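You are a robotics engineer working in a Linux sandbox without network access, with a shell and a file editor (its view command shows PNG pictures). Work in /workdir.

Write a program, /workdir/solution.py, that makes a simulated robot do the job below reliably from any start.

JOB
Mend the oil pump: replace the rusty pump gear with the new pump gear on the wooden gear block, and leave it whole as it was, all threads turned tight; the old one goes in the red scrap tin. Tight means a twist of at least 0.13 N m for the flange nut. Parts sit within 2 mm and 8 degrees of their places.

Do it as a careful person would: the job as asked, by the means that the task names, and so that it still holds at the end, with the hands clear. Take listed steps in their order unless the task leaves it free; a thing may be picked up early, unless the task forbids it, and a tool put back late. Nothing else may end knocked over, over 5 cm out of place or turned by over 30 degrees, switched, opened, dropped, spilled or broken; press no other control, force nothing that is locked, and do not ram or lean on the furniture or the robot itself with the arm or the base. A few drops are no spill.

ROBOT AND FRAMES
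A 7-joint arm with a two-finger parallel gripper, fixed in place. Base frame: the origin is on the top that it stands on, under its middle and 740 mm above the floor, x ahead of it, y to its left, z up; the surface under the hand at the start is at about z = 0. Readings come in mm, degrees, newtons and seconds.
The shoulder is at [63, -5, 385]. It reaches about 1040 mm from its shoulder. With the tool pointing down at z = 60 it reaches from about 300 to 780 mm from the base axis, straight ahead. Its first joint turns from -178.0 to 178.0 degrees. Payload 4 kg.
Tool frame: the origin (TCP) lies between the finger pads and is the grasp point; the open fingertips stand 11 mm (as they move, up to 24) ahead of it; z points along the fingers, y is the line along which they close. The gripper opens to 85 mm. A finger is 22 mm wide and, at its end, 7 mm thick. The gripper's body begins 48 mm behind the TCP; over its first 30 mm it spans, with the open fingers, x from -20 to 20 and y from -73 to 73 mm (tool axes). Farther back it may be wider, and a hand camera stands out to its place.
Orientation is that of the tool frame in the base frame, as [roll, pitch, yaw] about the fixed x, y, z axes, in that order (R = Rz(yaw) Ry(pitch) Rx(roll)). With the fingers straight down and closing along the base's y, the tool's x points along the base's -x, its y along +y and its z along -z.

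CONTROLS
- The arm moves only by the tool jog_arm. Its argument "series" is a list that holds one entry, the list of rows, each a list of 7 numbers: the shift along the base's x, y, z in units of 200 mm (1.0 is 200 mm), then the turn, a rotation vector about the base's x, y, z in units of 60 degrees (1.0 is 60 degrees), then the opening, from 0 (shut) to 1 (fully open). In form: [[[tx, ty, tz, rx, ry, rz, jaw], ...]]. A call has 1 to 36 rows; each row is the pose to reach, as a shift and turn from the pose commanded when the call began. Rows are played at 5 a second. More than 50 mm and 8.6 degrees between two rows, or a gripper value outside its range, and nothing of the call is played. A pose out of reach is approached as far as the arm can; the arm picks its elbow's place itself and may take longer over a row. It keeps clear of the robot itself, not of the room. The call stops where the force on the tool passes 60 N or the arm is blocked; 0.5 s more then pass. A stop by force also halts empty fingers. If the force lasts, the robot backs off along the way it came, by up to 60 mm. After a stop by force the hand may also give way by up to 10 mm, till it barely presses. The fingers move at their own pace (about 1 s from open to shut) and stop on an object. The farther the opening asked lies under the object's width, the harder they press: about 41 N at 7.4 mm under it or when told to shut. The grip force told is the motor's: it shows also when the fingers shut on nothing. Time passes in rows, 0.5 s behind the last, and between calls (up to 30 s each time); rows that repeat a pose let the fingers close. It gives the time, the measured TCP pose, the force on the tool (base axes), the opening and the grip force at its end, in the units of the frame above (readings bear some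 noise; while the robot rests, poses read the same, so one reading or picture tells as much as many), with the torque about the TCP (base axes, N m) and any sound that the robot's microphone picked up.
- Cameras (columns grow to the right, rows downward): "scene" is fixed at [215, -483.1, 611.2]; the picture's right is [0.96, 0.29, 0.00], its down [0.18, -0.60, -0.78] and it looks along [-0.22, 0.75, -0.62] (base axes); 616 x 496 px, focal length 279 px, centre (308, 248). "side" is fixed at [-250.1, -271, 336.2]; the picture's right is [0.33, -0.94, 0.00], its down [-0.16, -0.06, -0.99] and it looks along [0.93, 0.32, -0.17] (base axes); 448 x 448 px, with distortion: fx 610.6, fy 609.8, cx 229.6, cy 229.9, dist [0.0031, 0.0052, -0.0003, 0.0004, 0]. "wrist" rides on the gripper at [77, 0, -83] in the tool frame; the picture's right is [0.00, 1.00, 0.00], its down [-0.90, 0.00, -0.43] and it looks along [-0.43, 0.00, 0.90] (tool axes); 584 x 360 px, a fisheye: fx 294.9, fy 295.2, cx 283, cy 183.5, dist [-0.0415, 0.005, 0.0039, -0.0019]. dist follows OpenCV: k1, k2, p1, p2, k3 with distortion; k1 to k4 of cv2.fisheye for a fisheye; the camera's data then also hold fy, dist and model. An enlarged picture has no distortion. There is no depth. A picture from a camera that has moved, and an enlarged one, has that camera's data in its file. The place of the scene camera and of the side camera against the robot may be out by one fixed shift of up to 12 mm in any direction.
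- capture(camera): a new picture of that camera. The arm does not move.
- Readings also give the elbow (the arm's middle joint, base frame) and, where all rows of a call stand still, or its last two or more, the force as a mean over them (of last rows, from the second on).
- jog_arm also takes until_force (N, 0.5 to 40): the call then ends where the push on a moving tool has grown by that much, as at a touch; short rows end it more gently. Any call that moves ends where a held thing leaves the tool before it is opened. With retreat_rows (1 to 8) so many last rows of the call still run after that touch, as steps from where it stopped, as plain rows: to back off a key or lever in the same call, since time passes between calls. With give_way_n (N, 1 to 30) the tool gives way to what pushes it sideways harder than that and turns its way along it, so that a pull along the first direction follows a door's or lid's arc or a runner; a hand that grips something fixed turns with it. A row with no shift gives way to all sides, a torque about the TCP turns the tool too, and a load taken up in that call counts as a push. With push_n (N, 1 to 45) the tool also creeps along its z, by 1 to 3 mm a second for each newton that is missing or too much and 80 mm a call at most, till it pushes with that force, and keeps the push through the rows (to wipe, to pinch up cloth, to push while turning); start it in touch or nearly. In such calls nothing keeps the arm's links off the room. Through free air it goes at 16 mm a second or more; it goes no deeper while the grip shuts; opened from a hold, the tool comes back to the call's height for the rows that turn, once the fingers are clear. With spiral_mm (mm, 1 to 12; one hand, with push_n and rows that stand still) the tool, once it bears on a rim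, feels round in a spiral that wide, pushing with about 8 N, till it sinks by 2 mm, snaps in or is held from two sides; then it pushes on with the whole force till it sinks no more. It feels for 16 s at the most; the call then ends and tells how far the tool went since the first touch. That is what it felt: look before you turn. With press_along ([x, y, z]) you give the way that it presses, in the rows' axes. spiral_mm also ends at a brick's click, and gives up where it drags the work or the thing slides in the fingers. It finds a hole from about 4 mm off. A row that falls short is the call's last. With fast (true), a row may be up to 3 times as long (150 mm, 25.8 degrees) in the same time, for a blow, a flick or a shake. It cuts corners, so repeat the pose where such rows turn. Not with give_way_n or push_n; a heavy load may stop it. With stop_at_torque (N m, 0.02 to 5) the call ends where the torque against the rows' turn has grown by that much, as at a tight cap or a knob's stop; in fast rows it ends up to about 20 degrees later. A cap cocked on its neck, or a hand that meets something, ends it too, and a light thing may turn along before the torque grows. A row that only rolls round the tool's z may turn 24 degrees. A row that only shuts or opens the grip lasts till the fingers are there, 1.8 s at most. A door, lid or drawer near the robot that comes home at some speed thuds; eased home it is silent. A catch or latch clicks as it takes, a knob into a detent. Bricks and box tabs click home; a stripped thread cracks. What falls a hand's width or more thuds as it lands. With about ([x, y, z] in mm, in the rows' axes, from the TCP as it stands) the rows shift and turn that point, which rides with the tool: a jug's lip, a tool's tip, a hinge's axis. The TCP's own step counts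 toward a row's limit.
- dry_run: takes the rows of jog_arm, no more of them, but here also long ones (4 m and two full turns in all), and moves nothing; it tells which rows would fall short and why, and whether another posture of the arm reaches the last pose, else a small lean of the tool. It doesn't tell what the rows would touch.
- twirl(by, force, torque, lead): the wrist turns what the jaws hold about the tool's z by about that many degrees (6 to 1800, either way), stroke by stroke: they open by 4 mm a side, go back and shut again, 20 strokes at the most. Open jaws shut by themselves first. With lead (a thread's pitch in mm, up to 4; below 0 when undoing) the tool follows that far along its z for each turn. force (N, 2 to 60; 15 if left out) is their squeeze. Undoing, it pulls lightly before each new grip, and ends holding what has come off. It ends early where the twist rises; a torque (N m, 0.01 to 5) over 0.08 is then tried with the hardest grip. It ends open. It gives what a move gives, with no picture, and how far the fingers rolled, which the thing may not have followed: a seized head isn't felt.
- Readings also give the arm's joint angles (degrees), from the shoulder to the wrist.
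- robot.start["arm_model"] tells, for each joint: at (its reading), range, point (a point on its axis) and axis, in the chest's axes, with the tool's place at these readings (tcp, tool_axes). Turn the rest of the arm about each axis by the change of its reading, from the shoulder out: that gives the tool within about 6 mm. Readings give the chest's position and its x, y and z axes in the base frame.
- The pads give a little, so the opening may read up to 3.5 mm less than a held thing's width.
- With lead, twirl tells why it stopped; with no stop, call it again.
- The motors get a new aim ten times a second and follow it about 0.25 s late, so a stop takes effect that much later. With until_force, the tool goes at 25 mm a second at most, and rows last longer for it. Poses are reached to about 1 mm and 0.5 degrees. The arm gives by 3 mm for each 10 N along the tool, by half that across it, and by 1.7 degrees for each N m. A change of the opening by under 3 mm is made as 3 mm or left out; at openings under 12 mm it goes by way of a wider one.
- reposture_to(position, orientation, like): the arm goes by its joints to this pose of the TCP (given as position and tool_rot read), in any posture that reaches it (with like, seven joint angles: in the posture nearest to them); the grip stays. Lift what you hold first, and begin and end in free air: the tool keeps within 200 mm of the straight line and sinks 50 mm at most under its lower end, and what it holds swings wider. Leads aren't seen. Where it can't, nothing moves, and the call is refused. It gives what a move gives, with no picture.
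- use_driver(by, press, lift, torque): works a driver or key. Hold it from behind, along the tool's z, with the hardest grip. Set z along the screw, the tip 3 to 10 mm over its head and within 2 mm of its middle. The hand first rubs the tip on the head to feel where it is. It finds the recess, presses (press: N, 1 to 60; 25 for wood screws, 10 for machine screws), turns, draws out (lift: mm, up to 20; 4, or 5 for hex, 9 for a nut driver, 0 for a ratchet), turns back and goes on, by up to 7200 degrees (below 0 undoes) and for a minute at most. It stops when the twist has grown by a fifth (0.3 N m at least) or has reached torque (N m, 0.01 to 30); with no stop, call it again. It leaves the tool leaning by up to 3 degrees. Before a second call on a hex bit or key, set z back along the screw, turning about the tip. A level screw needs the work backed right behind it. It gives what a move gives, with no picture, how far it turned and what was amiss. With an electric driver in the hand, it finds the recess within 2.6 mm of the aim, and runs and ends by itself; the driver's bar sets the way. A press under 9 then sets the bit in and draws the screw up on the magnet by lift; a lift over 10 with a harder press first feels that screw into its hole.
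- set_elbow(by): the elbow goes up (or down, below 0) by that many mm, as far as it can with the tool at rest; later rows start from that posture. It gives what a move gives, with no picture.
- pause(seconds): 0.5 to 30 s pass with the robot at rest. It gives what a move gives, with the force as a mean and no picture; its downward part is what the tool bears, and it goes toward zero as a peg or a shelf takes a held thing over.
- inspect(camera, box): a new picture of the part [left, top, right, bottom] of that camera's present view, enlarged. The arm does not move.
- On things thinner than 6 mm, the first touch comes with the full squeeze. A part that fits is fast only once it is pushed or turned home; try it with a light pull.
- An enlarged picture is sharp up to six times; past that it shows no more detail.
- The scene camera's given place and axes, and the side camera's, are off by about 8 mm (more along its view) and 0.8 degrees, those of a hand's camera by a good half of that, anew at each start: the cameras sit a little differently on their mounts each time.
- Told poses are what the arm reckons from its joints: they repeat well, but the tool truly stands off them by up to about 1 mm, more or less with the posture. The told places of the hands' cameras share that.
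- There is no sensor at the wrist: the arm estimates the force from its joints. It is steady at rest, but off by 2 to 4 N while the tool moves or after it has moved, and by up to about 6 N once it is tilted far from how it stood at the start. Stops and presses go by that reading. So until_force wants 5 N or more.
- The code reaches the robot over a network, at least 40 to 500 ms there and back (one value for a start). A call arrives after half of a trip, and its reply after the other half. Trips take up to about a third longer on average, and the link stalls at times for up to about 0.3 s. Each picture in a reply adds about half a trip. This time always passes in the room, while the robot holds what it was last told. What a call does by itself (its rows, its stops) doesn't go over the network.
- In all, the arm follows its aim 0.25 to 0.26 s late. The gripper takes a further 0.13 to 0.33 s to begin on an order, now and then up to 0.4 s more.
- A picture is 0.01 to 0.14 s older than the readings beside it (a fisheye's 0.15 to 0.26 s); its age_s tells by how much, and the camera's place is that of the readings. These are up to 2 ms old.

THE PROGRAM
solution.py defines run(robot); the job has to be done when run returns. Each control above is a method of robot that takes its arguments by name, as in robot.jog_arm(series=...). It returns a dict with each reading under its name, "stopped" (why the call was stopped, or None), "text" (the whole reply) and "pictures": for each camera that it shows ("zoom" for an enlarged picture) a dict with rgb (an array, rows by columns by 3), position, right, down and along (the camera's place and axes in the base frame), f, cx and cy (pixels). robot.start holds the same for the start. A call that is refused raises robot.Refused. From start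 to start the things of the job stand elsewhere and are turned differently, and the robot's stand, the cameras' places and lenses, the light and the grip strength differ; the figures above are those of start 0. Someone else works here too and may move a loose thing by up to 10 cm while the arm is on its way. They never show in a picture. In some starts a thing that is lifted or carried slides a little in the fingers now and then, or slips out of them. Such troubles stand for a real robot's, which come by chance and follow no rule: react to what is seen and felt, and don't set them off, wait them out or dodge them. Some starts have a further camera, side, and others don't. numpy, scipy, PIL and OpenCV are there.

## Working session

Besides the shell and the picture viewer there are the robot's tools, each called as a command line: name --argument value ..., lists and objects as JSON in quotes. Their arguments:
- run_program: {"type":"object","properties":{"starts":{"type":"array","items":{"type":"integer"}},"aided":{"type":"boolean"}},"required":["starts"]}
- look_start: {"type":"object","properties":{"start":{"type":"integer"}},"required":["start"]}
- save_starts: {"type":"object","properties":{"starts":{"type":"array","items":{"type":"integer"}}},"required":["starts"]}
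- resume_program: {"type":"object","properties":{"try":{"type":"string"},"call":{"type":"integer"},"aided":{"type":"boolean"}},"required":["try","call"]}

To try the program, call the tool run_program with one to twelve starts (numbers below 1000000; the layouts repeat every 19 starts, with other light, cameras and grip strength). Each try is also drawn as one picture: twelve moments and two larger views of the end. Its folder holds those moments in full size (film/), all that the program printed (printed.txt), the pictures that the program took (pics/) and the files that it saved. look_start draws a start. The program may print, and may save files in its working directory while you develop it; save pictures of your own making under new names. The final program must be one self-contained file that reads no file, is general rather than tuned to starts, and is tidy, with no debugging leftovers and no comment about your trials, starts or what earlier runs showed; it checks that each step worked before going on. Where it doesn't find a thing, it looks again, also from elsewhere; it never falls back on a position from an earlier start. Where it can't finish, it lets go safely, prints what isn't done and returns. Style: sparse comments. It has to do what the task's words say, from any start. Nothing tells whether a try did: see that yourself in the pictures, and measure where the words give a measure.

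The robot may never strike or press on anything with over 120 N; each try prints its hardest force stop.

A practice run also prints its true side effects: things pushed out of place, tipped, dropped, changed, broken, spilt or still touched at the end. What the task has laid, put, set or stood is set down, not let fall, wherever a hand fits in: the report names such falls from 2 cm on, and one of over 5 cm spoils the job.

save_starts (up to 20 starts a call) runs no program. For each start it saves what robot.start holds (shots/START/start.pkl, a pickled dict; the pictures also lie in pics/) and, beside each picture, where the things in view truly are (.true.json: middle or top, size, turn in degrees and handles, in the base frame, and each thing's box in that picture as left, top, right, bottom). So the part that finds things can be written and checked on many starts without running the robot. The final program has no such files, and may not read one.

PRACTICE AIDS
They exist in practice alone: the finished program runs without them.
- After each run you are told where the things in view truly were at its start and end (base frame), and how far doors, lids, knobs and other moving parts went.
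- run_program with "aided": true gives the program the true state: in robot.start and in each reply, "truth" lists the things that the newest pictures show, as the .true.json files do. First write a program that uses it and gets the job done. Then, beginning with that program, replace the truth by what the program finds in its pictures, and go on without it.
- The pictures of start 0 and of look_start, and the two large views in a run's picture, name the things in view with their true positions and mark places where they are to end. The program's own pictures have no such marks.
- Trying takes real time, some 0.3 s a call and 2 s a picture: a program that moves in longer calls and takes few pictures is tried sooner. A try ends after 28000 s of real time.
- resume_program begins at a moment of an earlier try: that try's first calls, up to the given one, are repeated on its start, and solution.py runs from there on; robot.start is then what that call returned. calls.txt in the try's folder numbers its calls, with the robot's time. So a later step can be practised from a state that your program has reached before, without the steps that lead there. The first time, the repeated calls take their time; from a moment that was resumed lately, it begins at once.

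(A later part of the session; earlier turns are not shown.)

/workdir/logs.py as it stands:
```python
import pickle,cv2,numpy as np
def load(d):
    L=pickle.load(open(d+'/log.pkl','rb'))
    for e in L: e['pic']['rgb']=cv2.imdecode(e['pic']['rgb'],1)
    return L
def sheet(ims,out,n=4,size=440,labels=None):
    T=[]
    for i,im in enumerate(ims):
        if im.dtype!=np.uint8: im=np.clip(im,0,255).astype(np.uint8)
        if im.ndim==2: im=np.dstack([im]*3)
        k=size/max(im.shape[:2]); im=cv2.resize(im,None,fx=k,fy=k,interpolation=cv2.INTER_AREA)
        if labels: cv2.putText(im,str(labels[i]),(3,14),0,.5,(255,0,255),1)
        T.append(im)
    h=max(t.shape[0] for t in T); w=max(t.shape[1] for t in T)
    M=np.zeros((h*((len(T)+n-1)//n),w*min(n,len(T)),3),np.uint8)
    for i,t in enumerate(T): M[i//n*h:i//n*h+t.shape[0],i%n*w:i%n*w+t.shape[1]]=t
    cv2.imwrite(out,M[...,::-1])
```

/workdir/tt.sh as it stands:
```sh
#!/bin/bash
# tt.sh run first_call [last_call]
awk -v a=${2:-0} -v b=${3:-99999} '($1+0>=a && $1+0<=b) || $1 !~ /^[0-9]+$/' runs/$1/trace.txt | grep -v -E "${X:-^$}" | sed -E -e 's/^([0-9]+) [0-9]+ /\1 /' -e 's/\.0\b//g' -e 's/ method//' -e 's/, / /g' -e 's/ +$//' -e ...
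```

```bash
cd /workdir && cat ll.py; python ll.py runs/029_start76 203 232; cat pic.py
```

```text
import pickle,sys,numpy as np
def show(d,a,b):
    L=pickle.load(open(d+'/log.pkl','rb'))
    for i in range(a,min(b+1,len(L))):
        n,kw,r,st=L[i]
        s=kw.get('series'); k={x:y for x,y in kw.items() if x!='series'}
        print(i,n,'/'.join(st[-3:]),('n=%d last=%s'%(len(s[0]),np.round(np.array(s[0][-1])*[200,200,200,60,60,60,85],1).tolist()) if s else ''),k or '',*[r[x] for x in ('position','tool_rot','width','wrist_force') if x in r],(r.get('stopped') or '')[:90], [round(a) for a in r.get('joint angles',[])] if '-j' in sys.argv else '')
        if '-t' in sys.argv: print('    ',r['text'][:600])
if __name__=='__main__': show(sys.argv[1],int(sys.argv[2]),int(sys.argv[3]))
203 jog_arm grasp/grip/play n=1 last=[0.0, 0.0, 0.0, 0.0, 0.0, 0.0, 0.0]  [503.0, 268.1, 22.5] [-179.9, -15.1, 31.9] 56.0 [-2.4, 2.0, -0.4]  
204 dry_run choices/places/reaches n=1 last=[-1.5, 63.3, 2.2, -2.3, -1.9, 29.3, 0.0]   
205 jog_arm travel/fly/play n=12 last=[-1.5, 63.3, 62.7, -2.3, -1.9, 29.3, 0.0]  [501.8, 331.6, 84.6] [177.1, -14.7, 61.6] 56.0 [0.2, -0.1, -2.6]  
206 jog_arm set_down/feel/play n=4 last=[-0.0, 0.0, -48.5, -0.0, -0.0, 0.1, 0.0] {'until_force': 9} [501.2, 331.7, 36.1] [177.1, -14.7, 61.6] 56.0 [-2.6, 2.8, -2.1]  
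207 jog_arm set_down/feel/play n=3 last=[0.0, 0.0, -32.0, 0.0, 0.0, -0.0, 0.0] {'until_force': 6} [501.8, 331.8, 23.5] [177.2, -14.4, 62.0] 56.0 [-0.5, 2.6, -2.8] stopped in row 3: the force on the tool changed by as much as was asked; the commanded pos 
208 jog_arm let_go/grip/play n=1 last=[0.0, 0.0, 0.0, 0.0, 0.0, 0.0, 70.0]  [501.9, 331.6, 23.6] [177.2, -14.4, 62.0] 70.5 [0.0, 1.5, -0.1]  
209 jog_arm let_go/fly/play n=3 last=[-5.6, -6.9, 33.9, 0.0, 0.0, 0.0, 70.0]  [496.0, 324.9, 57.4] [177.1, -14.5, 62.0] 70.5 [0.9, 2.5, -0.3]  
210 jog_arm travel/fly/play n=9 last=[-3.0, -10.6, 72.6, -13.5, 6.2, 29.2, 85.0]  [493.7, 314.5, 130.6] [179.7, 0.0, 91.0] 85.2 [1.5, 2.1, -1.3]  
211 inspect examine/look/zoom  {'camera': 'wrist', 'box': [155, 28, 409, 282]}  
212 jog_arm travel/fly/play n=15 last=[-0.2, -0.1, -0.2, 0.1, 0.1, -110.0, 85.0]  [493.1, 313.9, 130.0] [179.9, -0.1, -19.3] 85.2 [-0.4, 1.9, -2.1]  
213 inspect examine/look/zoom  {'camera': 'wrist', 'box': [155, 28, 410, 283]}  
214 dry_run take/choose_grip/reaches n=2 last=[0.1, 0.1, -107.7, -3.0, -2.1, 80.4, 85.0]   
215 jog_arm travel/fly/play n=14 last=[-1.9, 0.6, -72.7, -3.0, -2.1, 80.4, 71.0]  [490.7, 314.2, 56.8] [176.6, -0.7, 61.3] 71.2 [0.7, 1.3, 1.3]  
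216 inspect confirm/look/zoom  {'camera': 'wrist', 'box': [141, 53, 429, 342]}  
217 jog_arm grasp/fly/play n=2 last=[0.2, 0.2, -11.0, 0.5, -0.1, -0.2, 71.0]  [490.9, 314.7, 45.8] [176.8, -1.4, 61.3] 71.2 [0.9, 1.7, 0.8]  
218 jog_arm grasp/feel/play n=2 last=[1.5, -0.1, -23.9, -0.0, 0.0, -0.1, 71.0] {'until_force': 7} [492.6, 314.1, 22.3] [176.8, -1.4, 61.3] 71.2 [0.6, -0.1, -1.0]  
219 jog_arm grasp/grip/play n=1 last=[0.0, 0.0, 0.0, 0.0, 0.0, 0.0, 0.0]  [492.7, 317.9, 28.7] [176.8, -1.7, 61.1] 0.0 [-2.2, 4.3, 9.0]  
220 jog_arm let_go/grip/play n=1 last=[0.0, 0.0, 0.0, 0.0, 0.0, 0.0, 71.0]  [492.8, 317.5, 28.9] [176.8, -1.6, 61.0] 71.5 [1.2, 1.2, -1.1]  
221 jog_arm let_go/fly/play n=3 last=[-2.1, 0.3, 34.9, 0.0, 0.0, 0.0, 71.0]  [490.3, 314.5, 57.2] [176.9, -1.3, 61.0] 71.5 [0.8, -0.8, -1.8]  
222 jog_arm travel/fly/play n=8 last=[3.2, -0.3, 72.9, -0.5, 3.4, 29.9, 85.0]  [493.9, 314.4, 130.3] [179.7, -0.1, 91.0] 85.2 [0.8, -0.9, -0.9]  
223 inspect examine/look/zoom  {'camera': 'wrist', 'box': [158, 28, 407, 277]}  
224 jog_arm travel/fly/play n=15 last=[-0.0, 0.0, -0.1, 0.1, 0.1, -110.0, 85.0]  [493.6, 314.5, 130.0] [-179.7, 0.0, -19.1] 85.2 [1.1, 0.3, -0.9]  
225 inspect examine/look/zoom  {'camera': 'wrist', 'box': [160, 27, 409, 277]}  
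226 jog_arm travel/fly/play n=6 last=[89.0, 31.8, 0.0, -0.1, 0.1, -39.0, 0.0]  [582.9, 346.6, 130.0] [179.7, 0.2, -57.7] 0.0 [-0.3, 1.3, 0.0]  
227 jog_arm shove/feel/play n=7 last=[-0.0, -0.1, -101.5, -0.0, -0.1, -0.1, 0.0] {'until_force': 7} [582.8, 346.6, 28.9] [179.8, 0.2, -58.2] 0.0 [1.7, -0.1, -1.7]  
228 jog_arm shove/feel/play n=3 last=[-38.2, -23.8, -0.0, 0.0, 0.0, 0.0, 0.0] {'until_force': 14} [544.7, 322.4, 28.9] [179.9, 0.2, -58.2] 0.0 [1.6, 2.0, -2.9]  
229 jog_arm shove/fly/play n=2 last=[1.9, 1.2, 0.0, 0.0, 0.0, 0.0, 0.0]  [546.3, 323.5, 28.7] [179.8, 0.2, -58.2] 0.0 [0.0, 1.3, -2.2]  
230 jog_arm shove/fly/play n=4 last=[0.0, 0.0, 101.4, -0.0, -0.1, 0.0, 0.0]  [546.2, 323.5, 130.4] [-179.8, -0.2, -58.2] 0.0 [1.5, 1.2, -0.1]  
231 jog_arm travel/fly/play n=6 last=[-58.3, -36.4, -0.1, -0.0, 0.1, 36.9, 85.0]  [488.3, 287.3, 130.0] [179.8, -0.1, -21.2] 85.2 [0.0, 1.0, -0.8]  
232 inspect examine/look/zoom  {'camera': 'wrist', 'box': [159, 28, 408, 277]}  
"""pic.py run:call ... -> v/a.png"""
import sys,pickle,cv2
from logs import sheet
ims=[];C={}
for a in sys.argv[1:]:
    d,i=a.split(':'); L=C.setdefault(d,None) or pickle.load(open('runs/%s/log.pkl'%d,'rb')); C[d]=L
    i=int(i)
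    while not L[i][2].get('pictures'): i-=1
    ims.append(cv2.imdecode(list(L[i][2]['pictures'].values())[0]['rgb'],1))
n=min(len(ims),4); sheet(ims,'v/a.png',n,400 if n>2 else 520)
```

```bash
cd /workdir && cat rp.py | head -60; cat replay.py | head -60; cat t35.py
```

```text
"""replay a logged run up to a call with the current pieces; returns the job"""
from replay import *
import replay as _r
class Loose(Replay):
    def __getattr__(s,name):
        def f(**kw):
            if name=='dry_run' and (s.i+1>=len(s.L) or s.L[s.i+1][0]!='dry_run'): return {}
            s.i+=1
            while s.i<len(s.L) and name!='dry_run' and s.L[s.i][0]=='dry_run': s.i+=1
            if s.i>=s.stop or s.L[s.i][0]!=name: raise End(s.i,name)
            return unpack(s.L[s.i][2])
        return f
def upto(d,stop=None):
    job=Job(Loose('runs/'+d,stop))
    try:
        for _,step in job.steps(): step()
    except (End,Trouble) as e: print('ended',repr(e),job.arm.robot.i)
    return job
def tablemap(b,part=None):
    t=b.table; h=b.heights(part)
    im=np.dstack([t.bare*200,np.clip(h*3,0,255),(np.abs(b.arm.radius(t.cells)-480)<185)*90+t.seen*60]).astype(np.uint8)
    return im
"""offline: feed a logged run's replies to the program"""
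import glob,pickle,sys,cv2,numpy as np
from logs import sheet
np.set_printoptions(suppress=True,precision=2,linewidth=200)
for f in sorted(glob.glob('/workdir/p[0-9]_*.py')): exec(compile(open(f).read(),f,'exec'))
def unpack(r):
    r=dict(r)
    if r.get('pictures'): r['pictures']={k:dict(v,rgb=cv2.imdecode(v['rgb'],1)) for k,v in r['pictures'].items()}
    return r
class End(BaseException): pass
class Replay:
    Refused=KeyError
    def __init__(s,d,stop=None): s.L=pickle.load(open(d+'/log.pkl','rb')); s.start=unpack(s.L[0][2]); s.i=0; s.stop=stop or len(s.L)
    def __getattr__(s,name):
        def f(**kw):
            s.i+=1
            if s.i>=s.stop or s.L[s.i][0]!=name: raise End(s.i,name)
            return unpack(s.L[s.i][2])
        return f
def logview(L,i,mount):
    r=unpack(L[i][2]); j=max(k for k in range(i+1) if 'tool_rot' in L[k][2]); a=L[j][2]
    return View(list(r['pictures'].values())[0],mount,Pose(np.array(a['position']),Rotation.from_euler('xyz',a['tool_rot'],degrees=True).as_matrix()),a['width'])
def truth(L,i,name):
    for k in range(i,-1,-1):
        c=[t for t in L[k][2].get('truth') or [] if name in t['name']]
        if c: return c
def draw(v,*sp):
    im=v.rgb.copy()
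    for shape,pose in sp:
        _,px,_=v.outline(shape,pose)
        for u,ok in zip(px,v.shows(px)): cv2.circle(im,tuple((u*16).clip(-1e5,1e5).astype(int).tolist()),12,(0,255,0) if ok else (255,0,0),-1,shift=4)
    return im
"""floor map with the leaflet's true foot"""
from gv import *
import sys
ims=[]
for d in sys.argv[1:]:
    L=log(d); m,pump=mount_of(d); j=Job(Loose('runs/'+d)); b=j.bench; b.pump=pump; b.eye.mount=m
    end=int(re.search(r'^(\d+) \d+ +map_table',open('runs/%s/trace.txt'%d).read(),re.M)[1])
    ii=[i for i in range(end) if L[i][2].get('pictures') and 'tiles' in L[i][3]]
    looks=[[logview(L,i,m) for i in ii[k:k+4]] for k in range(0,len(ii),4)]
    TT={x['name']:x for e in L[:end+1][::-1] if isinstance(e[2],dict) for x in e[2].get('truth') or [] if x['name']!='pump gear' or abs(x['centre'][2]-42)>3}
    b.find_tin=lambda *a: setattr(b,'tin',Thing(b.tin.shape,Pose(flat(TT['scrap']['top']),spin(TT['scrap']['yaw']))))
    b.tiles=lambda *a:[]; b.take_bearings=lambda:b.map_table(looks); b.hunt=lambda *a:print('HUNT')
    j.look_round(); t=b.table; lf=TT['oil pump leaflet']
    free=depth(t.floor)*(np.abs(b.arm.radius(t.cells)-480)<185)
    print(d,len(looks),'room',(free>65).sum(),'gear err %.0f'%norm(j.new.pose.p-TT['pump gear']['centre']),flush=True)
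    im=np.ascontiguousarray(np.dstack([t.floor*200,np.clip(b.heights(j.new)*3,0,255),t.seen*90]).astype(np.uint8))
    P=Pose(flat(lf['centre']),spin(lf['yaw'])); s=np.array(lf['size'])/2
    c=np.array(t.index(P.at([(x*s[0],y*s[1],0) for x,y in((-1,-1),(1,-1),(1,1),(-1,1))]))).T[:,::-1]
    cv2.polylines(im,[np.ascontiguousarray(c,np.int32)],True,(0,0,255),2)
    i=t.index(np.array(TT['pump gear']['centre'])); cv2.circle(im,(int(i[1]),int(i[0])),21,(255,255,255),2)
    ims.append(cv2.resize(im[::-1,::-1],(400,400),interpolation=cv2.INTER_AREA))
sheet([i[...,::-1] for i in ims],'v/a.png',4,400)
```

```bash
cd /workdir && W=190 ./tt.sh 029_start75 250 | head -130
```

```text
260  tiles [269.6 189.1 47.9] 220.00
260  guesses 5 36 0.86 P(280.7 119.3 7.2 y8.3 l11) 0.00 P(479.5 159.9 24.9 y-0.4 l13) 0.00 P(73.2 210.4 25.2 y89.3 l1) 0.86
264  examine P(280.7 119.3 7.2 y8.3 l11) True P(280.2 120.4 8.5 y8.5 l11) true(281 121 9 y8 l11) 0.85
264  choose_grip None
264  shove wear plate
269  hunt wear plate [269.6 189.1 47.9]
273  examine P(228 97.9 8.5 y8.5 l11) True P(218.9 109.2 2.7 y-3.2 l0) true(219 109 3 y-3 l0) 0.78
273  choose_grip None
273  shove wear plate
276  ! touch  [277.5 102.5 23.6] w0.0
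278  hunt wear plate [269.6 189.1 47.9]
282  examine P(200.2 102.7 2.7 y-3.2 l0) True P(195.3 104.2 2.2 y-9.1 l0) true(196 105 3 y-9 l0) 0.79
283  choose_grip T(155.5 110.4 22.4 y-19 l30) False w56 o71
285  confirm True P(196 104.5 2.1 y-9 l0) true(196 105 3 y-9 l0) 0.74
288  right wear plate
290  ! the held thing left the tool  [156.2 111.1 53.2] w38.4
290  set_down raised Slipped()
290  right raised Slipped()
290  lose wear plate
292  hunt wear plate [196.1 104.9 2.7]
296  examine P(196.1 104.9 2.7 y-9 l0) True P(194.3 101.6 2.2 y-10.7 l0) true(195 102 3 y-11 l0) 0.79
297  choose_grip T(154.7 108.9 22.5 y-21 l30) False w56 o71
299  confirm True P(194.4 102.1 2.2 y-10.4 l0) true(195 102 3 y-11 l0) 0.75
302  right wear plate
304  ! the held thing left the tool  [154.7 109.1 50.2] w42.9
304  set_down raised Slipped()
304  right raised Slipped()
304  lose wear plate
306  hunt wear plate [194.4 102 2.7]
310  examine P(194.4 102 2.7 y-10.4 l0) True P(192.6 98 1.9 y-11.1 l0) true(194 99 3 y-11 l0) 0.80
311  choose_grip T(156.4 105.3 22.7 y-11 l30) False w54 o69
313  confirm True P(192.7 98.6 2 y-10.8 l0) true(194 99 3 y-11 l0) 0.73
316  right wear plate
318  ! the held thing left the tool  [167.7 111.4 123] w42.2
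318  set_down raised Slipped()
318  right raised Slipped()
318  lose wear plate
320  hunt wear plate [203.9 104.1 2.7]
324  examine P(203.9 104.1 2.7 y-11.1 l0) True P(178.1 93.4 3.1 y0.5 l1) true(178 93 3 y1 l0) 0.78
325  choose_grip T(159.2 93.5 23.8 y1 l30) False w54 o69
327  confirm True P(177.7 93.1 2.7 y0.9 l1) true(178 93 3 y1 l0) 0.74
330  right wear plate
332  ! the held thing left the tool  [250.8 121.5 118.8] w28.8
332  set_down raised Slipped()
332  right raised Slipped()
332  lose wear plate
334  hunt wear plate [269.7 119.4 2.9]
338  examine P(269.7 119.4 2.9 y-5.3 l0) False P(269.7 119.4 2.9 y-5.3 l0) true(208 125 12 y-6 l20) 0.36
342  examine P(269.8 189.1 69.5 y-0.1 l0) False P(269.7 119.4 2.9 y-5.3 l0) true(208 125 12 y-6 l20) 0.00
357  tiles [269.7 119.4 2.9] 220.00
357  guesses 5 36 0.85 P(207.2 123.7 10.5 y173.7 l20) 0.00 P(480.3 157.2 22.2 y0.7 l2) 0.00 P(389.2 -30.4 26.2 y171.3 l11) 0.85
361  examine P(207.2 123.7 10.5 y173.7 l20) True P(207.8 124.4 11.9 y-6.2 l20) true(208 125 12 y-6 l20) 0.80
361  choose_grip None
361  shove wear plate
361  hunt wear plate [269.7 119.4 2.9]
365  examine P(207.8 124.4 11.9 y-6.2 l20) True P(207.8 124.6 11.7 y-6.2 l20) true(208 125 12 y-6 l20) 0.80
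365  choose_grip None
365  shove wear plate
365  hunt wear plate [269.7 119.4 2.9]
369  examine P(207.8 124.6 11.7 y-6.2 l20) False P(207.8 124.6 11.7 y-6.2 l20) true(208 125 12 y-6 l20) 0.00
384  tiles [269.7 119.4 2.9] 220.00
384  guesses 5 36 0.00 P(207.2 123.5 11 y173.6 l18) 0.00 P(480.3 156.9 21.6 y0.3 l5) 0.00 P(389.2 -30.3 26.8 y171.2 l12) 0.00
384  guesses 15 36 0.37 P(244.2 118.6 11.8 y170.7 l11) 0.09 P(166.9 117.1 14 y5.2 l3) 0.00 P(122.3 207.9 15.6 y88.9 l1) 0.37
388  examine P(244.2 118.6 11.8 y170.7 l11) False P(207.8 124.6 11.7 y-6.2 l20) true(208 125 12 y-6 l20) 0.36
388  guesses 5 1722 0.00 P(207.4 123.9 10.8 y173.7 l20) 0.00 P(504.3 181.3 25.6 y86.4 l60) 0.00 P(403 -56.4 6.9 y-175.3 l51) 0.00
388  guesses 15 1722 0.41 P(243.4 119.9 10.3 y173.1 l20) 0.36 P(214 153.3 36.8 y-10.8 l74) 0.23 P(266.6 232.1 34.5 y175.3 l76) 0.41
392  examine P(214 153.3 36.8 y-10.8 l74) False P(207.8 124.6 11.7 y-6.2 l20) true(208 125 12 y-6 l20) 0.33
407  tiles [269.8 189.1 0] 330.00
407  guesses 5 36 0.00 P(18.7 180.5 19.8 y0 l4) 0.00 P(207.8 124.4 10.1 y176.3 l6) 0.00 P(467.3 -27.2 11.7 y-3.9 l3) 0.00
407  guesses 14 36 0.37 P(244.1 117.7 10.3 y173.4 l14) 0.14 P(167.9 116.6 11.8 y4.5 l11) 0.00 P(111.8 208.7 10.4 y89.9 l24) 0.37
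411  examine P(244.1 117.7 10.3 y173.4 l14) False P(207.8 124.6 11.7 y-6.2 l20) true(208 125 12 y-6 l20) 0.36
411  guesses 5 1722 0.00 P(14.8 210.5 28.6 y-7.2 l78) 0.00 P(207.7 123.3 9.7 y173.8 l20) 0.00 P(471.4 -14.4 32.6 y147.2 l56) 0.00
411  guesses 14 1722 0.61 P(113.8 216.1 49.9 y104.6 l59) 0.43 P(229.8 166.3 84.4 y-102.6 l75) 0.39 P(245.5 153.5 46.3 y-0.1 l75) 0.61
415  examine P(113.8 216.1 49.9 y104.6 l59) False P(207.8 124.6 11.7 y-6.2 l20) true(208 125 12 y-6 l20) 0.34
419  examine P(229.8 166.3 84.4 y-102.6 l75) False P(207.8 124.6 11.7 y-6.2 l20) true(208 125 12 y-6 l20) 0.40
423  examine P(245.5 153.5 46.3 y-0.1 l75) False P(207.8 124.6 11.7 y-6.2 l20) true(208 125 12 y-6 l20) 0.35
438  tiles [247.3 441.9 0] 330.00
438  guesses 5 36 0.00 P(25.1 203.5 20.2 y-2.5 l3) 0.00 P(-35.6 369.3 24.2 y153.2 l4) 0.00 P(346.8 96.3 3.2 y12.6 l6) 0.00
438  guesses 21 36 0.27 P(206.9 116.4 11.8 y168.9 l2) 0.00 P(163.5 83.6 17.8 y85.7 l2) 0.00 P(161.1 96.6 12.2 y82.8 l10) 0.27
438  guesses 5 1722 0.00 P(34.5 169.1 49.6 y179.1 l47) 0.00 P(-33.7 411.8 56.2 y13.7 l61) 0.00 P(390.9 142.9 50.1 y50.8 l44) 0.00
438  guesses 21 1722 0.53 P(113.8 230.4 51.2 y90.5 l60) 0.44 P(167 150.6 52.9 y57.3 l46) 0.41 P(180.3 155.6 54.8 y87.2 l44) 0.53
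442  examine P(113.8 230.4 51.2 y90.5 l60) False P(207.8 124.6 11.7 y-6.2 l20) true(208 125 12 y-6 l20) 0.35
446  examine P(167 150.6 52.9 y57.3 l46) False P(207.8 124.6 11.7 y-6.2 l20) true(208 125 12 y-6 l20) 0.35
450  examine P(180.3 155.6 54.8 y87.2 l44) False P(207.8 124.6 11.7 y-6.2 l20) true(208 125 12 y-6 l20) 0.22
465  tiles [519 140.6 0] 330.00
465  guesses 5 36 0.00 P(210.8 126.1 14.9 y176 l13) 0.00 P(744 158.6 271.2 y175 l0) 0.00 P(279.3 271.1 0 y-0.2 l12) 0.00
465  guesses 14 36 0.39 P(217.3 125.4 17.3 y-3.6 l8) 0.14 P(318.9 135.6 51.5 y-0.3 l2) 0.00 P(160.5 95.3 14.9 y72.1 l3) 0.39
469  examine P(217.3 125.4 17.3 y-3.6 l8) False P(207.8 124.6 11.7 y-6.2 l20) true(208 125 12 y-6 l20) 0.00
469  guesses 5 1722 0.44 P(269.4 235.9 23.5 y179.7 l79) 0.34 P(267.8 130.3 46.4 y-9.1 l43) 0.00 P(744 211.1 279.9 y165.7 l45) 0.44
473  examine P(269.4 235.9 23.5 y179.7 l79) False P(207.8 124.6 11.7 y-6.2 l20) true(208 125 12 y-6 l20) 0.00
477  examine P(267.8 130.3 46.4 y-9.1 l43) False P(207.8 124.6 11.7 y-6.2 l20) true(208 125 12 y-6 l20) 0.38
477  guesses 14 1722 0.46 P(373.8 241.9 29.9 y100.6 l62) 0.45 P(221.5 122.4 10.2 y-3.6 l23) 0.45 P(298 235.7 24.1 y179.1 l79) 0.46
481  examine P(373.8 241.9 29.9 y100.6 l62) False P(207.8 124.6 11.7 y-6.2 l20) true(208 125 12 y-6 l20) 0.36
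485  examine P(298 235.7 24.1 y179.1 l79) False P(207.8 124.6 11.7 y-6.2 l20) true(208 125 12 y-6 l20) 0.00
485  hunt wear plate [269.7 119.4 2.9]
489  examine P(207.8 124.6 11.7 y-6.2 l20) True P(207.3 124.3 11.1 y-6.3 l20) true(208 125 12 y-6 l20) 0.80
489  choose_grip None
489  shove wear plate
489  hunt wear plate [269.7 119.4 2.9]
493  examine P(207.3 124.3 11.1 y-6.3 l20) True P(207.4 124.3 11.1 y-6.3 l20) true(208 125 12 y-6 l20) 0.80
493  choose_grip None
493  shove wear plate
493  hunt wear plate [269.7 119.4 2.9]
497  examine P(207.4 124.3 11.1 y-6.3 l20) False P(207.4 124.3 11.1 y-6.3 l20) true(208 125 12 y-6 l20) 0.00
512  tiles [269.7 119.4 2.9] 220.00
512  guesses 5 36 0.00 P(207 123.5 10.3 y173.7 l19) 0.00 P(480.4 157.2 22.5 y0.8 l2) 0.00 P(389 -29.4 27.1 y172.5 l12) 0.00
512  guesses 17 36 0.36 P(243.7 118.4 11.1 y171 l10) 0.09 P(167.4 117.8 15.1 y4.7 l5) 0.00 P(122.4 207.5 15.9 y88.8 l1) 0.36
516  examine P(243.7 118.4 11.1 y171 l10) False P(207.4 124.3 11.1 y-6.3 l20) true(208 125 12 y-6 l20) 0.36
516  guesses 5 1722 0.00 P(207.2 123.7 10.5 y173.7 l20) 0.00 P(504.9 184.5 25.1 y84.9 l60) 0.00 P(396.1 -32.9 33.1 y0.5 l48) 0.00
516  guesses 17 1722 0.42 P(243.1 119.7 9.8 y173 l20) 0.32 P(214.6 154.5 40.3 y-10.9 l74) 0.31 P(304.4 225.8 66.5 y76.5 l78) 0.42
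531  tiles [269.8 189.1 0] 330.00
531  guesses 5 36 0.00 P(13.9 180 13.6 y0.2 l4) 0.00 P(207.5 124.7 9.9 y176.2 l5) 0.00 P(445.3 -170 84.7 y13.1 l5) 0.00
531  guesses 14 36 0.37 P(244 117.9 10.2 y173.4 l13) 0.00 P(156 85.6 18.5 y77.9 l5) 0.00 P(111.5 209 10.5 y89.8 l24) 0.37
535  examine P(244 117.9 10.2 y173.4 l13) False P(207.4 124.3 11.1 y-6.3 l20) true(208 125 12 y-6 l20) 0.36
535  guesses 5 1722 0.00 P(17.1 210.9 30.6 y-4.5 l79) 0.00 P(207.5 123.5 9.3 y173.7 l20) 0.00 P(478.9 -147.6 15.5 y4.1 l45) 0.00
535  guesses 14 1722 0.60 P(116.1 217.1 53.8 y100.7 l59) 0.43 P(231.1 165.9 82.6 y-94.6 l75) 0.35 P(249.1 149.5 39.5 y-5.4 l76) 0.60
539  examine P(116.1 217.1 53.8 y100.7 l59) False P(207.4 124.3 11.1 y-6.3 l20) true(208 125 12 y-6 l20) 0.37
543  examine P(231.1 165.9 82.6 y-94.6 l75) False P(207.4 124.3 11.1 y-6.3 l20) true(208 125 12 y-6 l20) 0.31
547  examine P(249.1 149.5 39.5 y-5.4 l76) False P(207.4 124.3 11.1 y-6.3 l20) true(208 125 12 y-6 l20) 0.25
562  tiles [247.3 441.9 0] 330.00
562  guesses 5 36 0.00 P(25 200.1 14.6 y1 l2) 0.00 P(-31.1 404.9 94 y161.7 l4) 0.00 P(578.9 221.7 18.4 y176.1 l1) 0.00
562  guesses 21 36 0.25 P(206.6 114.8 14.6 y169 l6) 0.00 P(162.2 80.8 15 y85.1 l1) 0.00 P(154.3 84.6 14.8 y74.8 l4) 0.25
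562  guesses 5 1722 0.48 P(261.2 152.4 44.1 y95.2 l46) 0.00 P(34.1 168.7 48.6 y176.5 l47) 0.00 P(-30.2 414.5 61.7 y24.1 l62) 0.48
566  examine P(261.2 152.4 44.1 y95.2 l46) False P(207.4 124.3 11.1 y-6.3 l20) true(208 125 12 y-6 l20) 0.22
566  guesses 21 1722 0.50 P(111.7 226 47 y98.2 l61) 0.46 P(413.9 224.7 65.6 y116.2 l50) 0.44 P(181 142.7 49.5 y89.5 l46) 0.50
570  examine P(111.7 226 47 y98.2 l61) True P(89.6 240.6 46.7 y-89.3 l83) true(208 125 12 y-6 l20) 0.58
572  choose_grip T(86 264.7 85.7 y91 l30) False w2 o17
574  confirm True P(90.6 243.6 46.7 y-90.1 l85) true(208 125 12 y-6 l20) 0.54
577  right wear plate
581  set_down P(489.8 49.1 24.8 y172.8 l57) 60 -> False
```

```bash
cd /workdir && W=190 ./tt.sh 029_start75 130 260; W=190 ./tt.sh 029_start75 570; python ll.py runs/029_start75 570 591
```

```text
153  transfer flange nut
157  ! touch  [180.5 279.6 28.3] w16.6
159  set_down P(179.8 279.1 0 y-0.2 l0) 9 -> True
159 transfer pump cover
160  choose_grip T(269.8 189.1 80.8 y-0 l0) True w56 o71
162  confirm True P(269.6 189.4 57.3 y-0 l0) true(270 190 69 y0 l0) 0.74
169  ! touch  [389.5 -21.2 23.6] w56.0
171  set_down P(389.8 -20.9 0 y-0.1 l0) 9 -> True
171 transfer wear plate
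172  choose_grip T(269.8 189.1 72.8 y-0 l0) True w56 o71
174  confirm True P(269.8 189.7 54.5 y-0.1 l0) true(270 190 55 y0 l0) 0.67
181  ! touch  [490.2 49.4 19.6] w56.0
183  set_down P(489.8 49.1 2.5 y-0.1 l0) 9 -> True
185 read_gears P(287.8 189.1 42 y17.9 l0) 0.48 0.90 P(251.8 189.2 42 y-0.1 l0) 0.59 0.01 0.48 0.59
185 transfer rusty gear
186  choose_grip T(287.8 189.1 79.3 y18 l0) True w13 o28
188  confirm True P(287.5 189.3 42 y18 l0) true(288 190 42 y18 l0) 0.44
193  see_tin True P(434.8 289.1 0 y0 l0)
196  ! touch  [435.2 289.7 69.5] w12.8
198  set_down P(434.8 289.1 32 y15.8 l0) -> True
198 transfer new gear
198  hunt new gear [297 53.9 28.2]
202  examine P(297 53.9 28.2 y29.4 l1) True P(296.6 54.1 28 y28.6 l0) true(297 55 28 y136 l0) 0.47
203  choose_grip T(296.5 53.9 68.3 y29 l0) False w11 o26
205  confirm True P(296.5 54.5 28.1 y28.7 l0) true(297 55 28 y136 l0) 0.51
208  right new gear
212  ! touch  [580.5 -40.2 68.1] w12.8
214  set_down P(579.8 -40.9 28 y-118 l0) 60 -> True
214  hunt new gear [579.8 -40.9 28]
218  examine P(579.8 -40.9 28 y-118 l0) True P(579.7 -40.3 27.5 y-119.4 l0) true(580 -40 28 y-11 l0) 0.48
219  choose_grip T(579.7 -40.3 64.8 y-11 l0) True w13 o28
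221  confirm True P(579.7 -40 27.5 y-119.5 l0) true(580 -40 28 y-11 l0) 0.40
224  insert P(287.8 189.1 42 y-90.2 l0) 44 2
226  check_hold [0.1 0.2 37.1] lean 0.43 yaw 109.25 0.47 0.45 0.45
228  ! touch  [288.2 189.7 79.1] w12.8
232 read_gears P(287.8 189.1 42 y18.7 l0) 0.57 0.01 P(251.8 189.2 42 y-0.1 l0) 0.57 0.01 0.57 0.57
232 transfer wear plate
233  choose_grip T(489.8 49.1 20.8 y-0 l0) True w56 o71
235  confirm True P(489.9 49.8 2.4 y-0.1 l0) true(491 50 3 y0 l0) 0.81
238  insert P(269.8 189.1 54.5 y-0.1 l0) 46.00 1.50
239  FAULT row 16 of 19 T(269.8 189.1 119.9 y-0 l0)
239  insert raised Slipped()
239  lose wear plate
241  hunt wear plate [269.6 189.1 47.9]
245  examine P(269.6 189.1 47.9 y-0.3 l0) False P(269.6 189.1 47.9 y-0.3 l0) true(281 121 9 y8 l11) 0.26
260  tiles [269.6 189.1 47.9] 220.00
260  guesses 5 36 0.86 P(280.7 119.3 7.2 y8.3 l11) 0.00 P(479.5 159.9 24.9 y-0.4 l13) 0.00 P(73.2 210.4 25.2 y89.3 l1) 0.86
570  examine P(111.7 226 47 y98.2 l61) True P(89.6 240.6 46.7 y-89.3 l83) true(208 125 12 y-6 l20) 0.58
572  choose_grip T(86 264.7 85.7 y91 l30) False w2 o17
574  confirm True P(90.6 243.6 46.7 y-90.1 l85) true(208 125 12 y-6 l20) 0.54
577  right wear plate
581  set_down P(489.8 49.1 24.8 y172.8 l57) 60 -> False
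585  set_down P(579.8 -30.9 24.8 y-152.2 l57) 60 -> False
585  right raised Trouble('there is no room to put the wear plate down')
585 transfer raised Trouble('there is no room to put the wear plate down')
588 set_down P(90.6 243.6 46.7 y-90.1 l85) 60 -> False
570 inspect examine/look/zoom  {'camera': 'wrist', 'box': [82, 84, 351, 353]}  
571 dry_run take/choose_grip/reaches n=2 last=[-37.1, -53.4, -48.1, -42.8, -16.8, -39.2, 85.0]   
572 dry_run take/choose_grip/reaches n=2 last=[-37.6, -13.3, -44.4, -28.6, -11.2, -40.4, 85.0]   
573 jog_arm travel/fly/play n=11 last=[-37.8, 4.2, -14.1, -28.6, -11.2, -40.4, 17.0]  [85.7, 282.0, 116.0] [180.0, 29.9, 90.7] 16.6 [-0.6, 0.2, 3.1]  
574 inspect confirm/look/zoom  {'camera': 'wrist', 'box': [162, 56, 411, 306]}  
575 jog_arm grasp/fly/play n=2 last=[3.0, -2.4, -9.4, -0.0, 1.3, -0.7, 17.0]  [88.6, 279.9, 107.0] [-178.6, 30.0, 90.6] 16.6 [-1.3, -1.5, 2.0]  
576 jog_arm grasp/feel/play n=2 last=[-0.5, -12.1, -20.9, 0.0, 0.0, 0.0, 17.0] {'until_force': 7} [87.9, 267.5, 85.7] [-178.6, 30.0, 90.6] 16.6 [0.5, 0.4, 4.5]  
577 jog_arm grasp/grip/play n=1 last=[0.0, 0.0, 0.0, 0.0, 0.0, 0.0, 0.0]  [87.9, 267.6, 85.8] [-178.6, 30.0, 90.6] 0.0 [0.5, 0.4, 4.6]  
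578 dry_run choices/places/reaches n=1 last=[430.0, -202.2, -28.7, -25.7, -18.3, -95.7, 0.0]   
579 jog_arm travel/fly/play n=27 last=[430.0, -202.2, 31.9, -25.7, -18.3, -95.7, 0.0]  [518.2, 64.8, 117.6] [149.5, 29.3, -23.3] 0.0 [-2.7, -1.4, 3.5]  
580 jog_arm set_down/feel/play n=4 last=[0.0, 0.2, -48.5, -0.0, -0.0, 0.0, 0.0] {'until_force': 9} [518.0, 65.8, 69.2] [149.5, 29.2, -23.2] 0.0 [0.3, -2.3, 2.0]  
581 jog_arm set_down/feel/play n=3 last=[0.0, 0.0, -32.0, 0.0, 0.0, 0.0, 0.0] {'until_force': 6} [518.2, 65.6, 36.9] [149.5, 29.3, -23.3] 0.0 [-1.2, -0.2, 3.0]  
582 dry_run choices/places/reaches n=1 last=[75.5, -66.7, 20.0, -0.0, 0.0, 35.0, 0.0]   
583 jog_arm travel/fly/play n=17 last=[75.5, -66.7, 80.6, -0.0, 0.0, 35.0, 0.0]  [593.3, -0.7, 117.3] [149.3, 29.2, 11.6] 0.0 [-1.0, 0.1, 2.9]  
584 jog_arm set_down/feel/play n=4 last=[0.1, -0.1, -48.5, 0.0, -0.0, 0.0, 0.0] {'until_force': 9} [593.7, -1.0, 68.5] [149.4, 29.2, 11.6] 0.0 [-0.7, -2.3, 2.4]  
585 jog_arm set_down/feel/play n=3 last=[0.0, 0.0, -32.0, 0.0, -0.0, -0.0, 0.0] {'until_force': 6} [593.7, -1.5, 36.8] [149.3, 29.2, 11.6] 0.0 [-2.0, -2.6, 3.6]  
586 jog_arm travel/fly/play n=34 last=[-505.5, 268.9, 109.3, 17.7, 23.4, 61.6, 0.0]  [88.2, 267.3, 146.4] [-178.5, 30.0, 90.7] 0.0 [0.9, -1.2, 4.0]  
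587 jog_arm set_down/feel/play n=4 last=[0.0, 0.1, -48.6, 0.0, 0.0, 0.0, 0.0] {'until_force': 9} [88.0, 267.5, 97.9] [-178.5, 30.0, 90.7] 0.0 [-1.4, -0.9, 2.8]  
588 jog_arm set_down/feel/play n=3 last=[0.0, 0.0, -32.0, 0.0, 0.0, 0.0, 0.0] {'until_force': 6} [88.0, 267.9, 65.9] [-178.5, 30.0, 90.7] 0.0 [-2.0, -2.2, 2.6]  
589 jog_arm let_go/grip/play n=1 last=[0.0, 0.0, 0.0, 0.0, 0.0, 0.0, 14.0]  [88.0, 267.8, 66.1] [-178.5, 30.0, 90.7] 14.1 [-2.0, -2.0, 2.8]  
590 jog_arm let_go/fly/play n=3 last=[0.7, 17.5, 30.3, 0.0, 0.0, 0.0, 14.0]  [89.1, 285.3, 96.3] [-178.5, 29.9, 90.7] 14.1 [0.3, -0.9, 2.7]  
591 jog_arm withdraw/fly/play n=6 last=[0.0, 0.0, 123.8, 0.0, 0.0, 0.0, 14.0]  [89.1, 285.7, 220.1] [-178.6, 29.9, 90.7] 14.1 [-2.1, -1.0, 2.7]  
```

View /workdir/runs/029_start75/film.png

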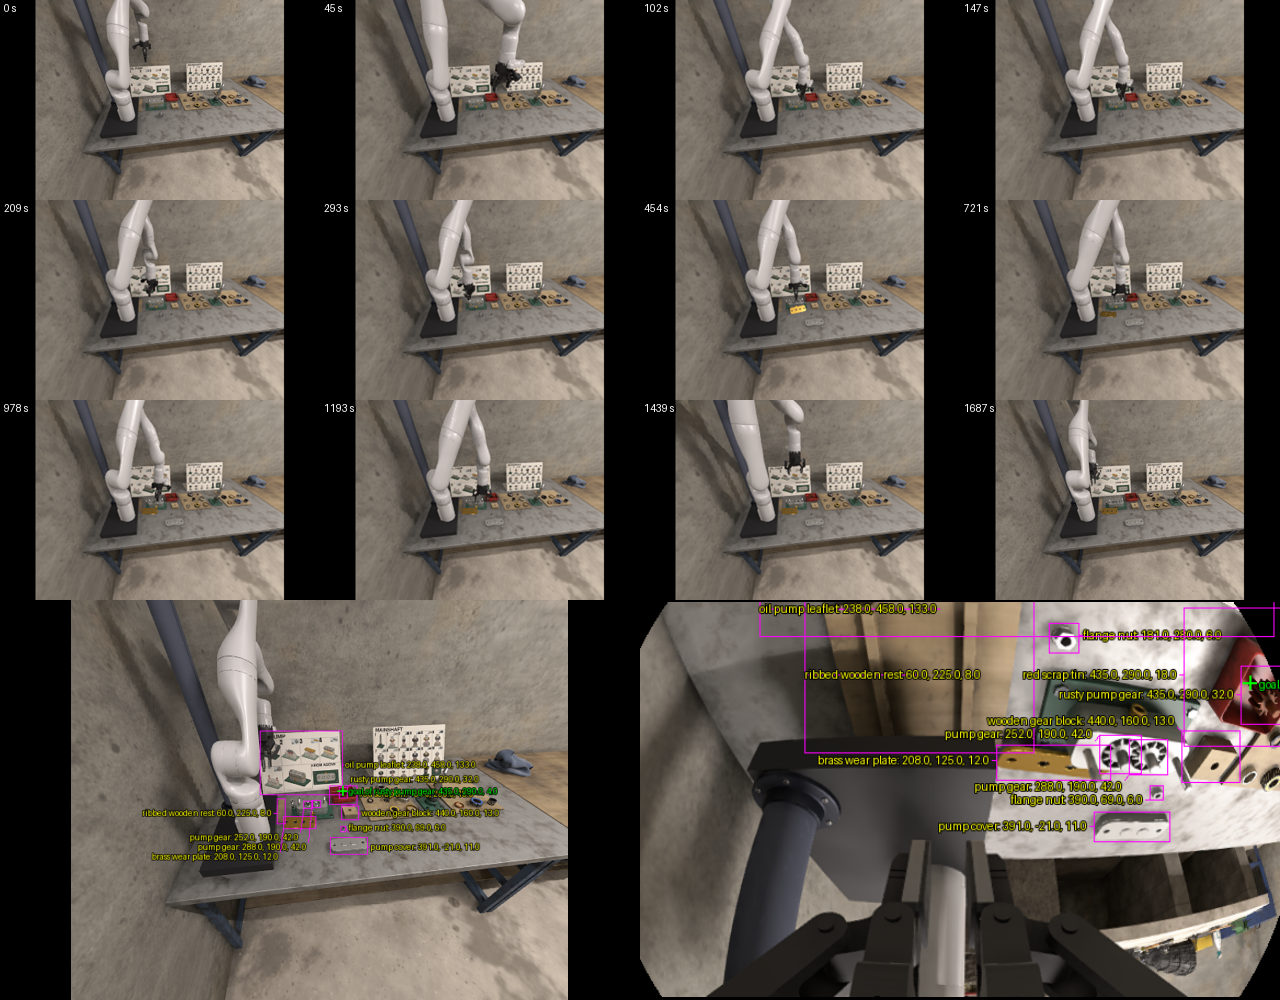

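```bash
cd /workdir && grep -h -c shove runs/02[0-9]_*/trace.txt | paste -sd' '; for f in $(grep -l shove runs/02[2-9]_*/trace.txt); do echo $f $(grep -E ' shove [a-z]' $f | awk '{print $1":"$4$5}' | paste -sd' ') $(tail -1 ${f%trace.txt}printed.txt | cut -c1-50); done; cat gv.py | head -30; python t35.py 029_start76 029_start75
```

```text
0 0 0 0 0 0 2 0 0 0 0 0 0 0 0 0 0 0 0 0 0 0 0 0 0 0 0 0 0 0 0 0 0 0 0 0 0 0 0 0 0 0 12 0 0 0 0 0 0 0 0 0 0 0 0 0 0 6 11 0 0 0
runs/027_start61/trace.txt 117:flangenut 121:flangenut 125:flangenut 129:flangenut 285:flangenut 289:flangenut 293:flangenut 297:flangenut 445:flangenut 449:flangenut 453:flangenut 457:flangenut Stopped: the flange nut could not be picked up. No
runs/029_start75/trace.txt 264:wearplate 273:wearplate 361:wearplate 365:wearplate 489:wearplate 493:wearplate Stopped: there is no room to put the wear plate do
runs/029_start76/trace.txt 155:wearplate 225:wearplate 253:wearplate 262:wearplate 266:wearplate 378:wearplate 382:wearplate 498:wearplate 502:wearplate 614:wearplate 618:wearplate Stopped: the wear plate could not be picked up. No
from rp import *
import re
def mount_of(d):
    import os
    f='v/mount_%s.pkl'%d
    if not os.path.exists(f):
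        b=Bench(Loose('runs/'+d))
        b.map_table=lambda looks:None
        b.take_bearings(); pickle.dump((tuple(b.eye.mount),tuple(b.pump)),open(f,'wb'))
    return [Pose(*x) for x in pickle.load(open(f,'rb'))]
_L={}
def log(d):
    if d not in _L: _L[d]=pickle.load(open('runs/%s/log.pkl'%d,'rb'))
    return _L[d]
def views(d,*ii): return [logview(log(d),i,mount_of(d)[0]) for i in ii]
def dirs(step,most):
    return [turn(t*unit(a)) for t in np.arange(0,most+1,step) for a in np.linspace(0,360,max(1,round(360*np.sin(np.radians(t))/step)),endpoint=False)]
def bench_of(d):
    """a job whose bench is mapped from a logged run (tin from truth)"""
    job=Job(Loose('runs/'+d)); b=job.bench; L=b.arm.robot.L
    t=[x for e in L[:40] for x in e[2].get('truth') or [] if x['name']=='scrap'][0]
    if not TIN_LOGGED(d): b.find_tin=lambda *a: setattr(b,'tin',Thing(b.tin.shape,Pose(flat(t['top']),spin(t['yaw']))))
    job.look_round(); b.arm.reaches=lambda *p:True
    return job
def TIN_LOGGED(d): return int(d[:3])>16
def P_(x,y,z,yaw=0,tilt=0,way=0): return Pose(np.array([x,y,z],float),turn(tilt*unit(way))@spin(yaw))
def fmt(p): return '(%.1f %.1f %.1f y%.0f l%.0f)'%(*p.p,p.yaw,lean(p.axis) if p.axis[2]>-.3 else lean(-p.axis))
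029_start76 3 room 29391 gear err 1
029_start75 9 room 52072 gear err 1
```

View /workdir/v/a.png

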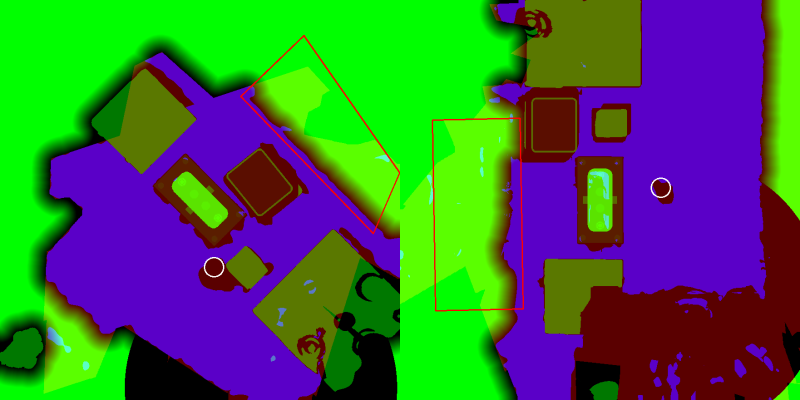

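```bash
cd /workdir && head -30 exp.py; echo ----; head -30 dev.py; echo ---; head -20 e1.py; cat ed.py; ls runs/029_start75; head -5 runs/029_start75/calls.txt; sed -n 264,268p runs/029_start75/calls.txt
```

```text
def fisheye(pic,X):
    d=np.asarray(X,float)-pic['position']; v=np.array([d@pic['right'],d@pic['down'],d@pic['along']])
    r=np.hypot(v[0],v[1]); t=np.arctan2(r,v[2]); k=pic['dist']
    td=t*(1+k[0]*t**2+k[1]*t**4+k[2]*t**6+k[3]*t**8)
    return np.array([pic['cx']+pic['f']*td*v[0]/max(r,1e-9),pic['cy']+pic['fy']*td*v[1]/max(r,1e-9)])
class Job:
    def __init__(s,robot):
        s.a=Arm(robot); s.robot=robot; s.log=[]; s.known={}; s.note(robot.start)
        w=robot.start['pictures']['wrist']; s.wr={k:v for k,v in w.items() if k!='rgb'}
        s.cp=s.a.R.T@(w['position']-s.a.p); s.cR=s.a.R.T@np.column_stack([w['right'],w['down'],w['along']])
    def note(s,r):
        s.truth=r['truth']
    def get(s,name,near=None):
        c=[t for t in s.truth if t['name']==name]
        if near is not None: c.sort(key=lambda t:np.linalg.norm(np.array(t['centre'])-near))
        return c[0] if c else None
    def shot(s,tag,X=None,size=None):
        a=s.a
        if X is None: r=a.cap(); pic=r['pictures']['wrist']
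        else:
            M=a.R@s.cR; pic=dict(s.wr,position=a.p+a.R@s.cp,right=M[:,0],down=M[:,1],along=M[:,2])
            u=fisheye(pic,X); h=max(49,295*size/np.linalg.norm(X-pic['position']))
            r=a.cap(box=[int(max(0,u[0]-h)),int(max(0,u[1]-h)),int(min(584,u[0]+h)),int(min(360,u[1]+h))]); pic=r['pictures']['zoom']
        s.note(r); pic=dict(pic); pic['rgb']=cv2.imencode('.png',pic['rgb'])[1]
        s.log.append(dict(tag=tag,pic=pic,p=a.p,R=a.R,w=a.width,truth=r['truth'],X=X))
    def face(s,p,yaw,period):
        b=s.a.bearing(p); return b+wrap(yaw-b,period)
    def hop(s,p,yaw,z=135,w=None):
        a=s.a
        if a.aim_p[2]<z-1: a.line(np.r_[a.aim_p[:2],z])
----
import glob,sys,pickle
for f in sorted(glob.glob('/workdir/p[0-9]_*.py')): exec(compile(open(f).read(),f,'exec'))
from logs import load,sheet
IDENT=Pose(np.zeros(3),EYE)
def mk(e,mount=None): return View(e['pic'],mount,Pose(e['p'],e['R']),e['w'])
def tru(e,name,near=None):
    c=[t for t in e['truth'] if t['name']==name]
    if near is not None: c.sort(key=lambda t:norm(np.array(t['centre'])-near))
    return c[0] if c else None
def ortho(v,pose,half,z,res=10):
    g=grid(np.arange(-half[1],half[1],1/res),np.arange(-half[0],half[0],1/res))[:,::-1]
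    X=pose.at(np.c_[g,np.full(len(g),z)]).reshape(int(2*half[1]*res),-1,3)
    return v.sample(v.rgb,v.project(X))
def draw(v,*sp,k=1):
    im=cv2.resize(v.rgb,None,fx=k,fy=k) if k!=1 else v.rgb.copy()
    for shape,pose in sp:
        _,px,_=v.outline(shape,pose)
        for u,ok in zip(px,v.shows(px)):
            cv2.circle(im,tuple((((u+.5)*k-.5)*16).clip(-1e5,1e5).astype(int).tolist()),12,(0,255,0) if ok else (255,0,0),-1,shift=4)
    return im
def gridded(im,half,res,step=10):
    im=im.copy()
    for ax,h in ((1,half[0]),(0,half[1])):
        for x in range(-(h//step)*step,h+1,step):
            u=min(int((x+h)*res),im.shape[ax]-1); sl=(slice(None),u) if ax else u
            im[sl]=im[sl]*0.6+(np.array([0,100,100]) if x else np.array([100,0,100]))
    return im
---
from ed import sub
f='p3_parts.py'
sub(f,'''    for x in (-STUD_X, STUD_X):
        shape.ring(circle(5.8, x), 19)
    return shape
''','''    shape.ring(LID, 0)
    for side in (-1, 1):
        shape.ring(circle(5.8, side * STUD_X), 0, 19)
        shape.ring(circle(7, side * GEAR_X), 0)
    return shape
''')
sub(f,'''    stages: the leans at which it stays put; anchors: where a makeshift grip may take it.
''','''    stages: the leans from which it does not fall back; anchors: where a makeshift grip may take it.
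''')
sub(f,'''    def facing_up(self, pose):
        """The same pose, told with the upper end up, or else towards the arm, if both ends are alike."""
        flip = self.ends_alike and pose.axis @ (UP - 0.25 * unit(heading(pose.p))) < 0
        return Pose(pose.p, pose.R @ turn((180, 0, 0))) if flip else pose
''','''    def top(self, pose):
        return pose.at(self.shape.hull)[:, 2].max()
def sub(f,a,b):
    s=open(f).read(); assert s.count(a)==1,(f,a,s.count(a)); open(f,'w').write(s.replace(a,b))
calls.txt
film
film.png
log.pkl
pics
printed.txt
solution.py
trace.txt
1 1.6 s capture
2 8.7 s jog_arm
3 8.9 s inspect
4 12.2 s jog_arm
5 12.4 s inspect
264 493.4 s inspect
265 527.3 s jog_arm
266 532.2 s jog_arm
267 535.9 s jog_arm
268 537.0 s jog_arm
```

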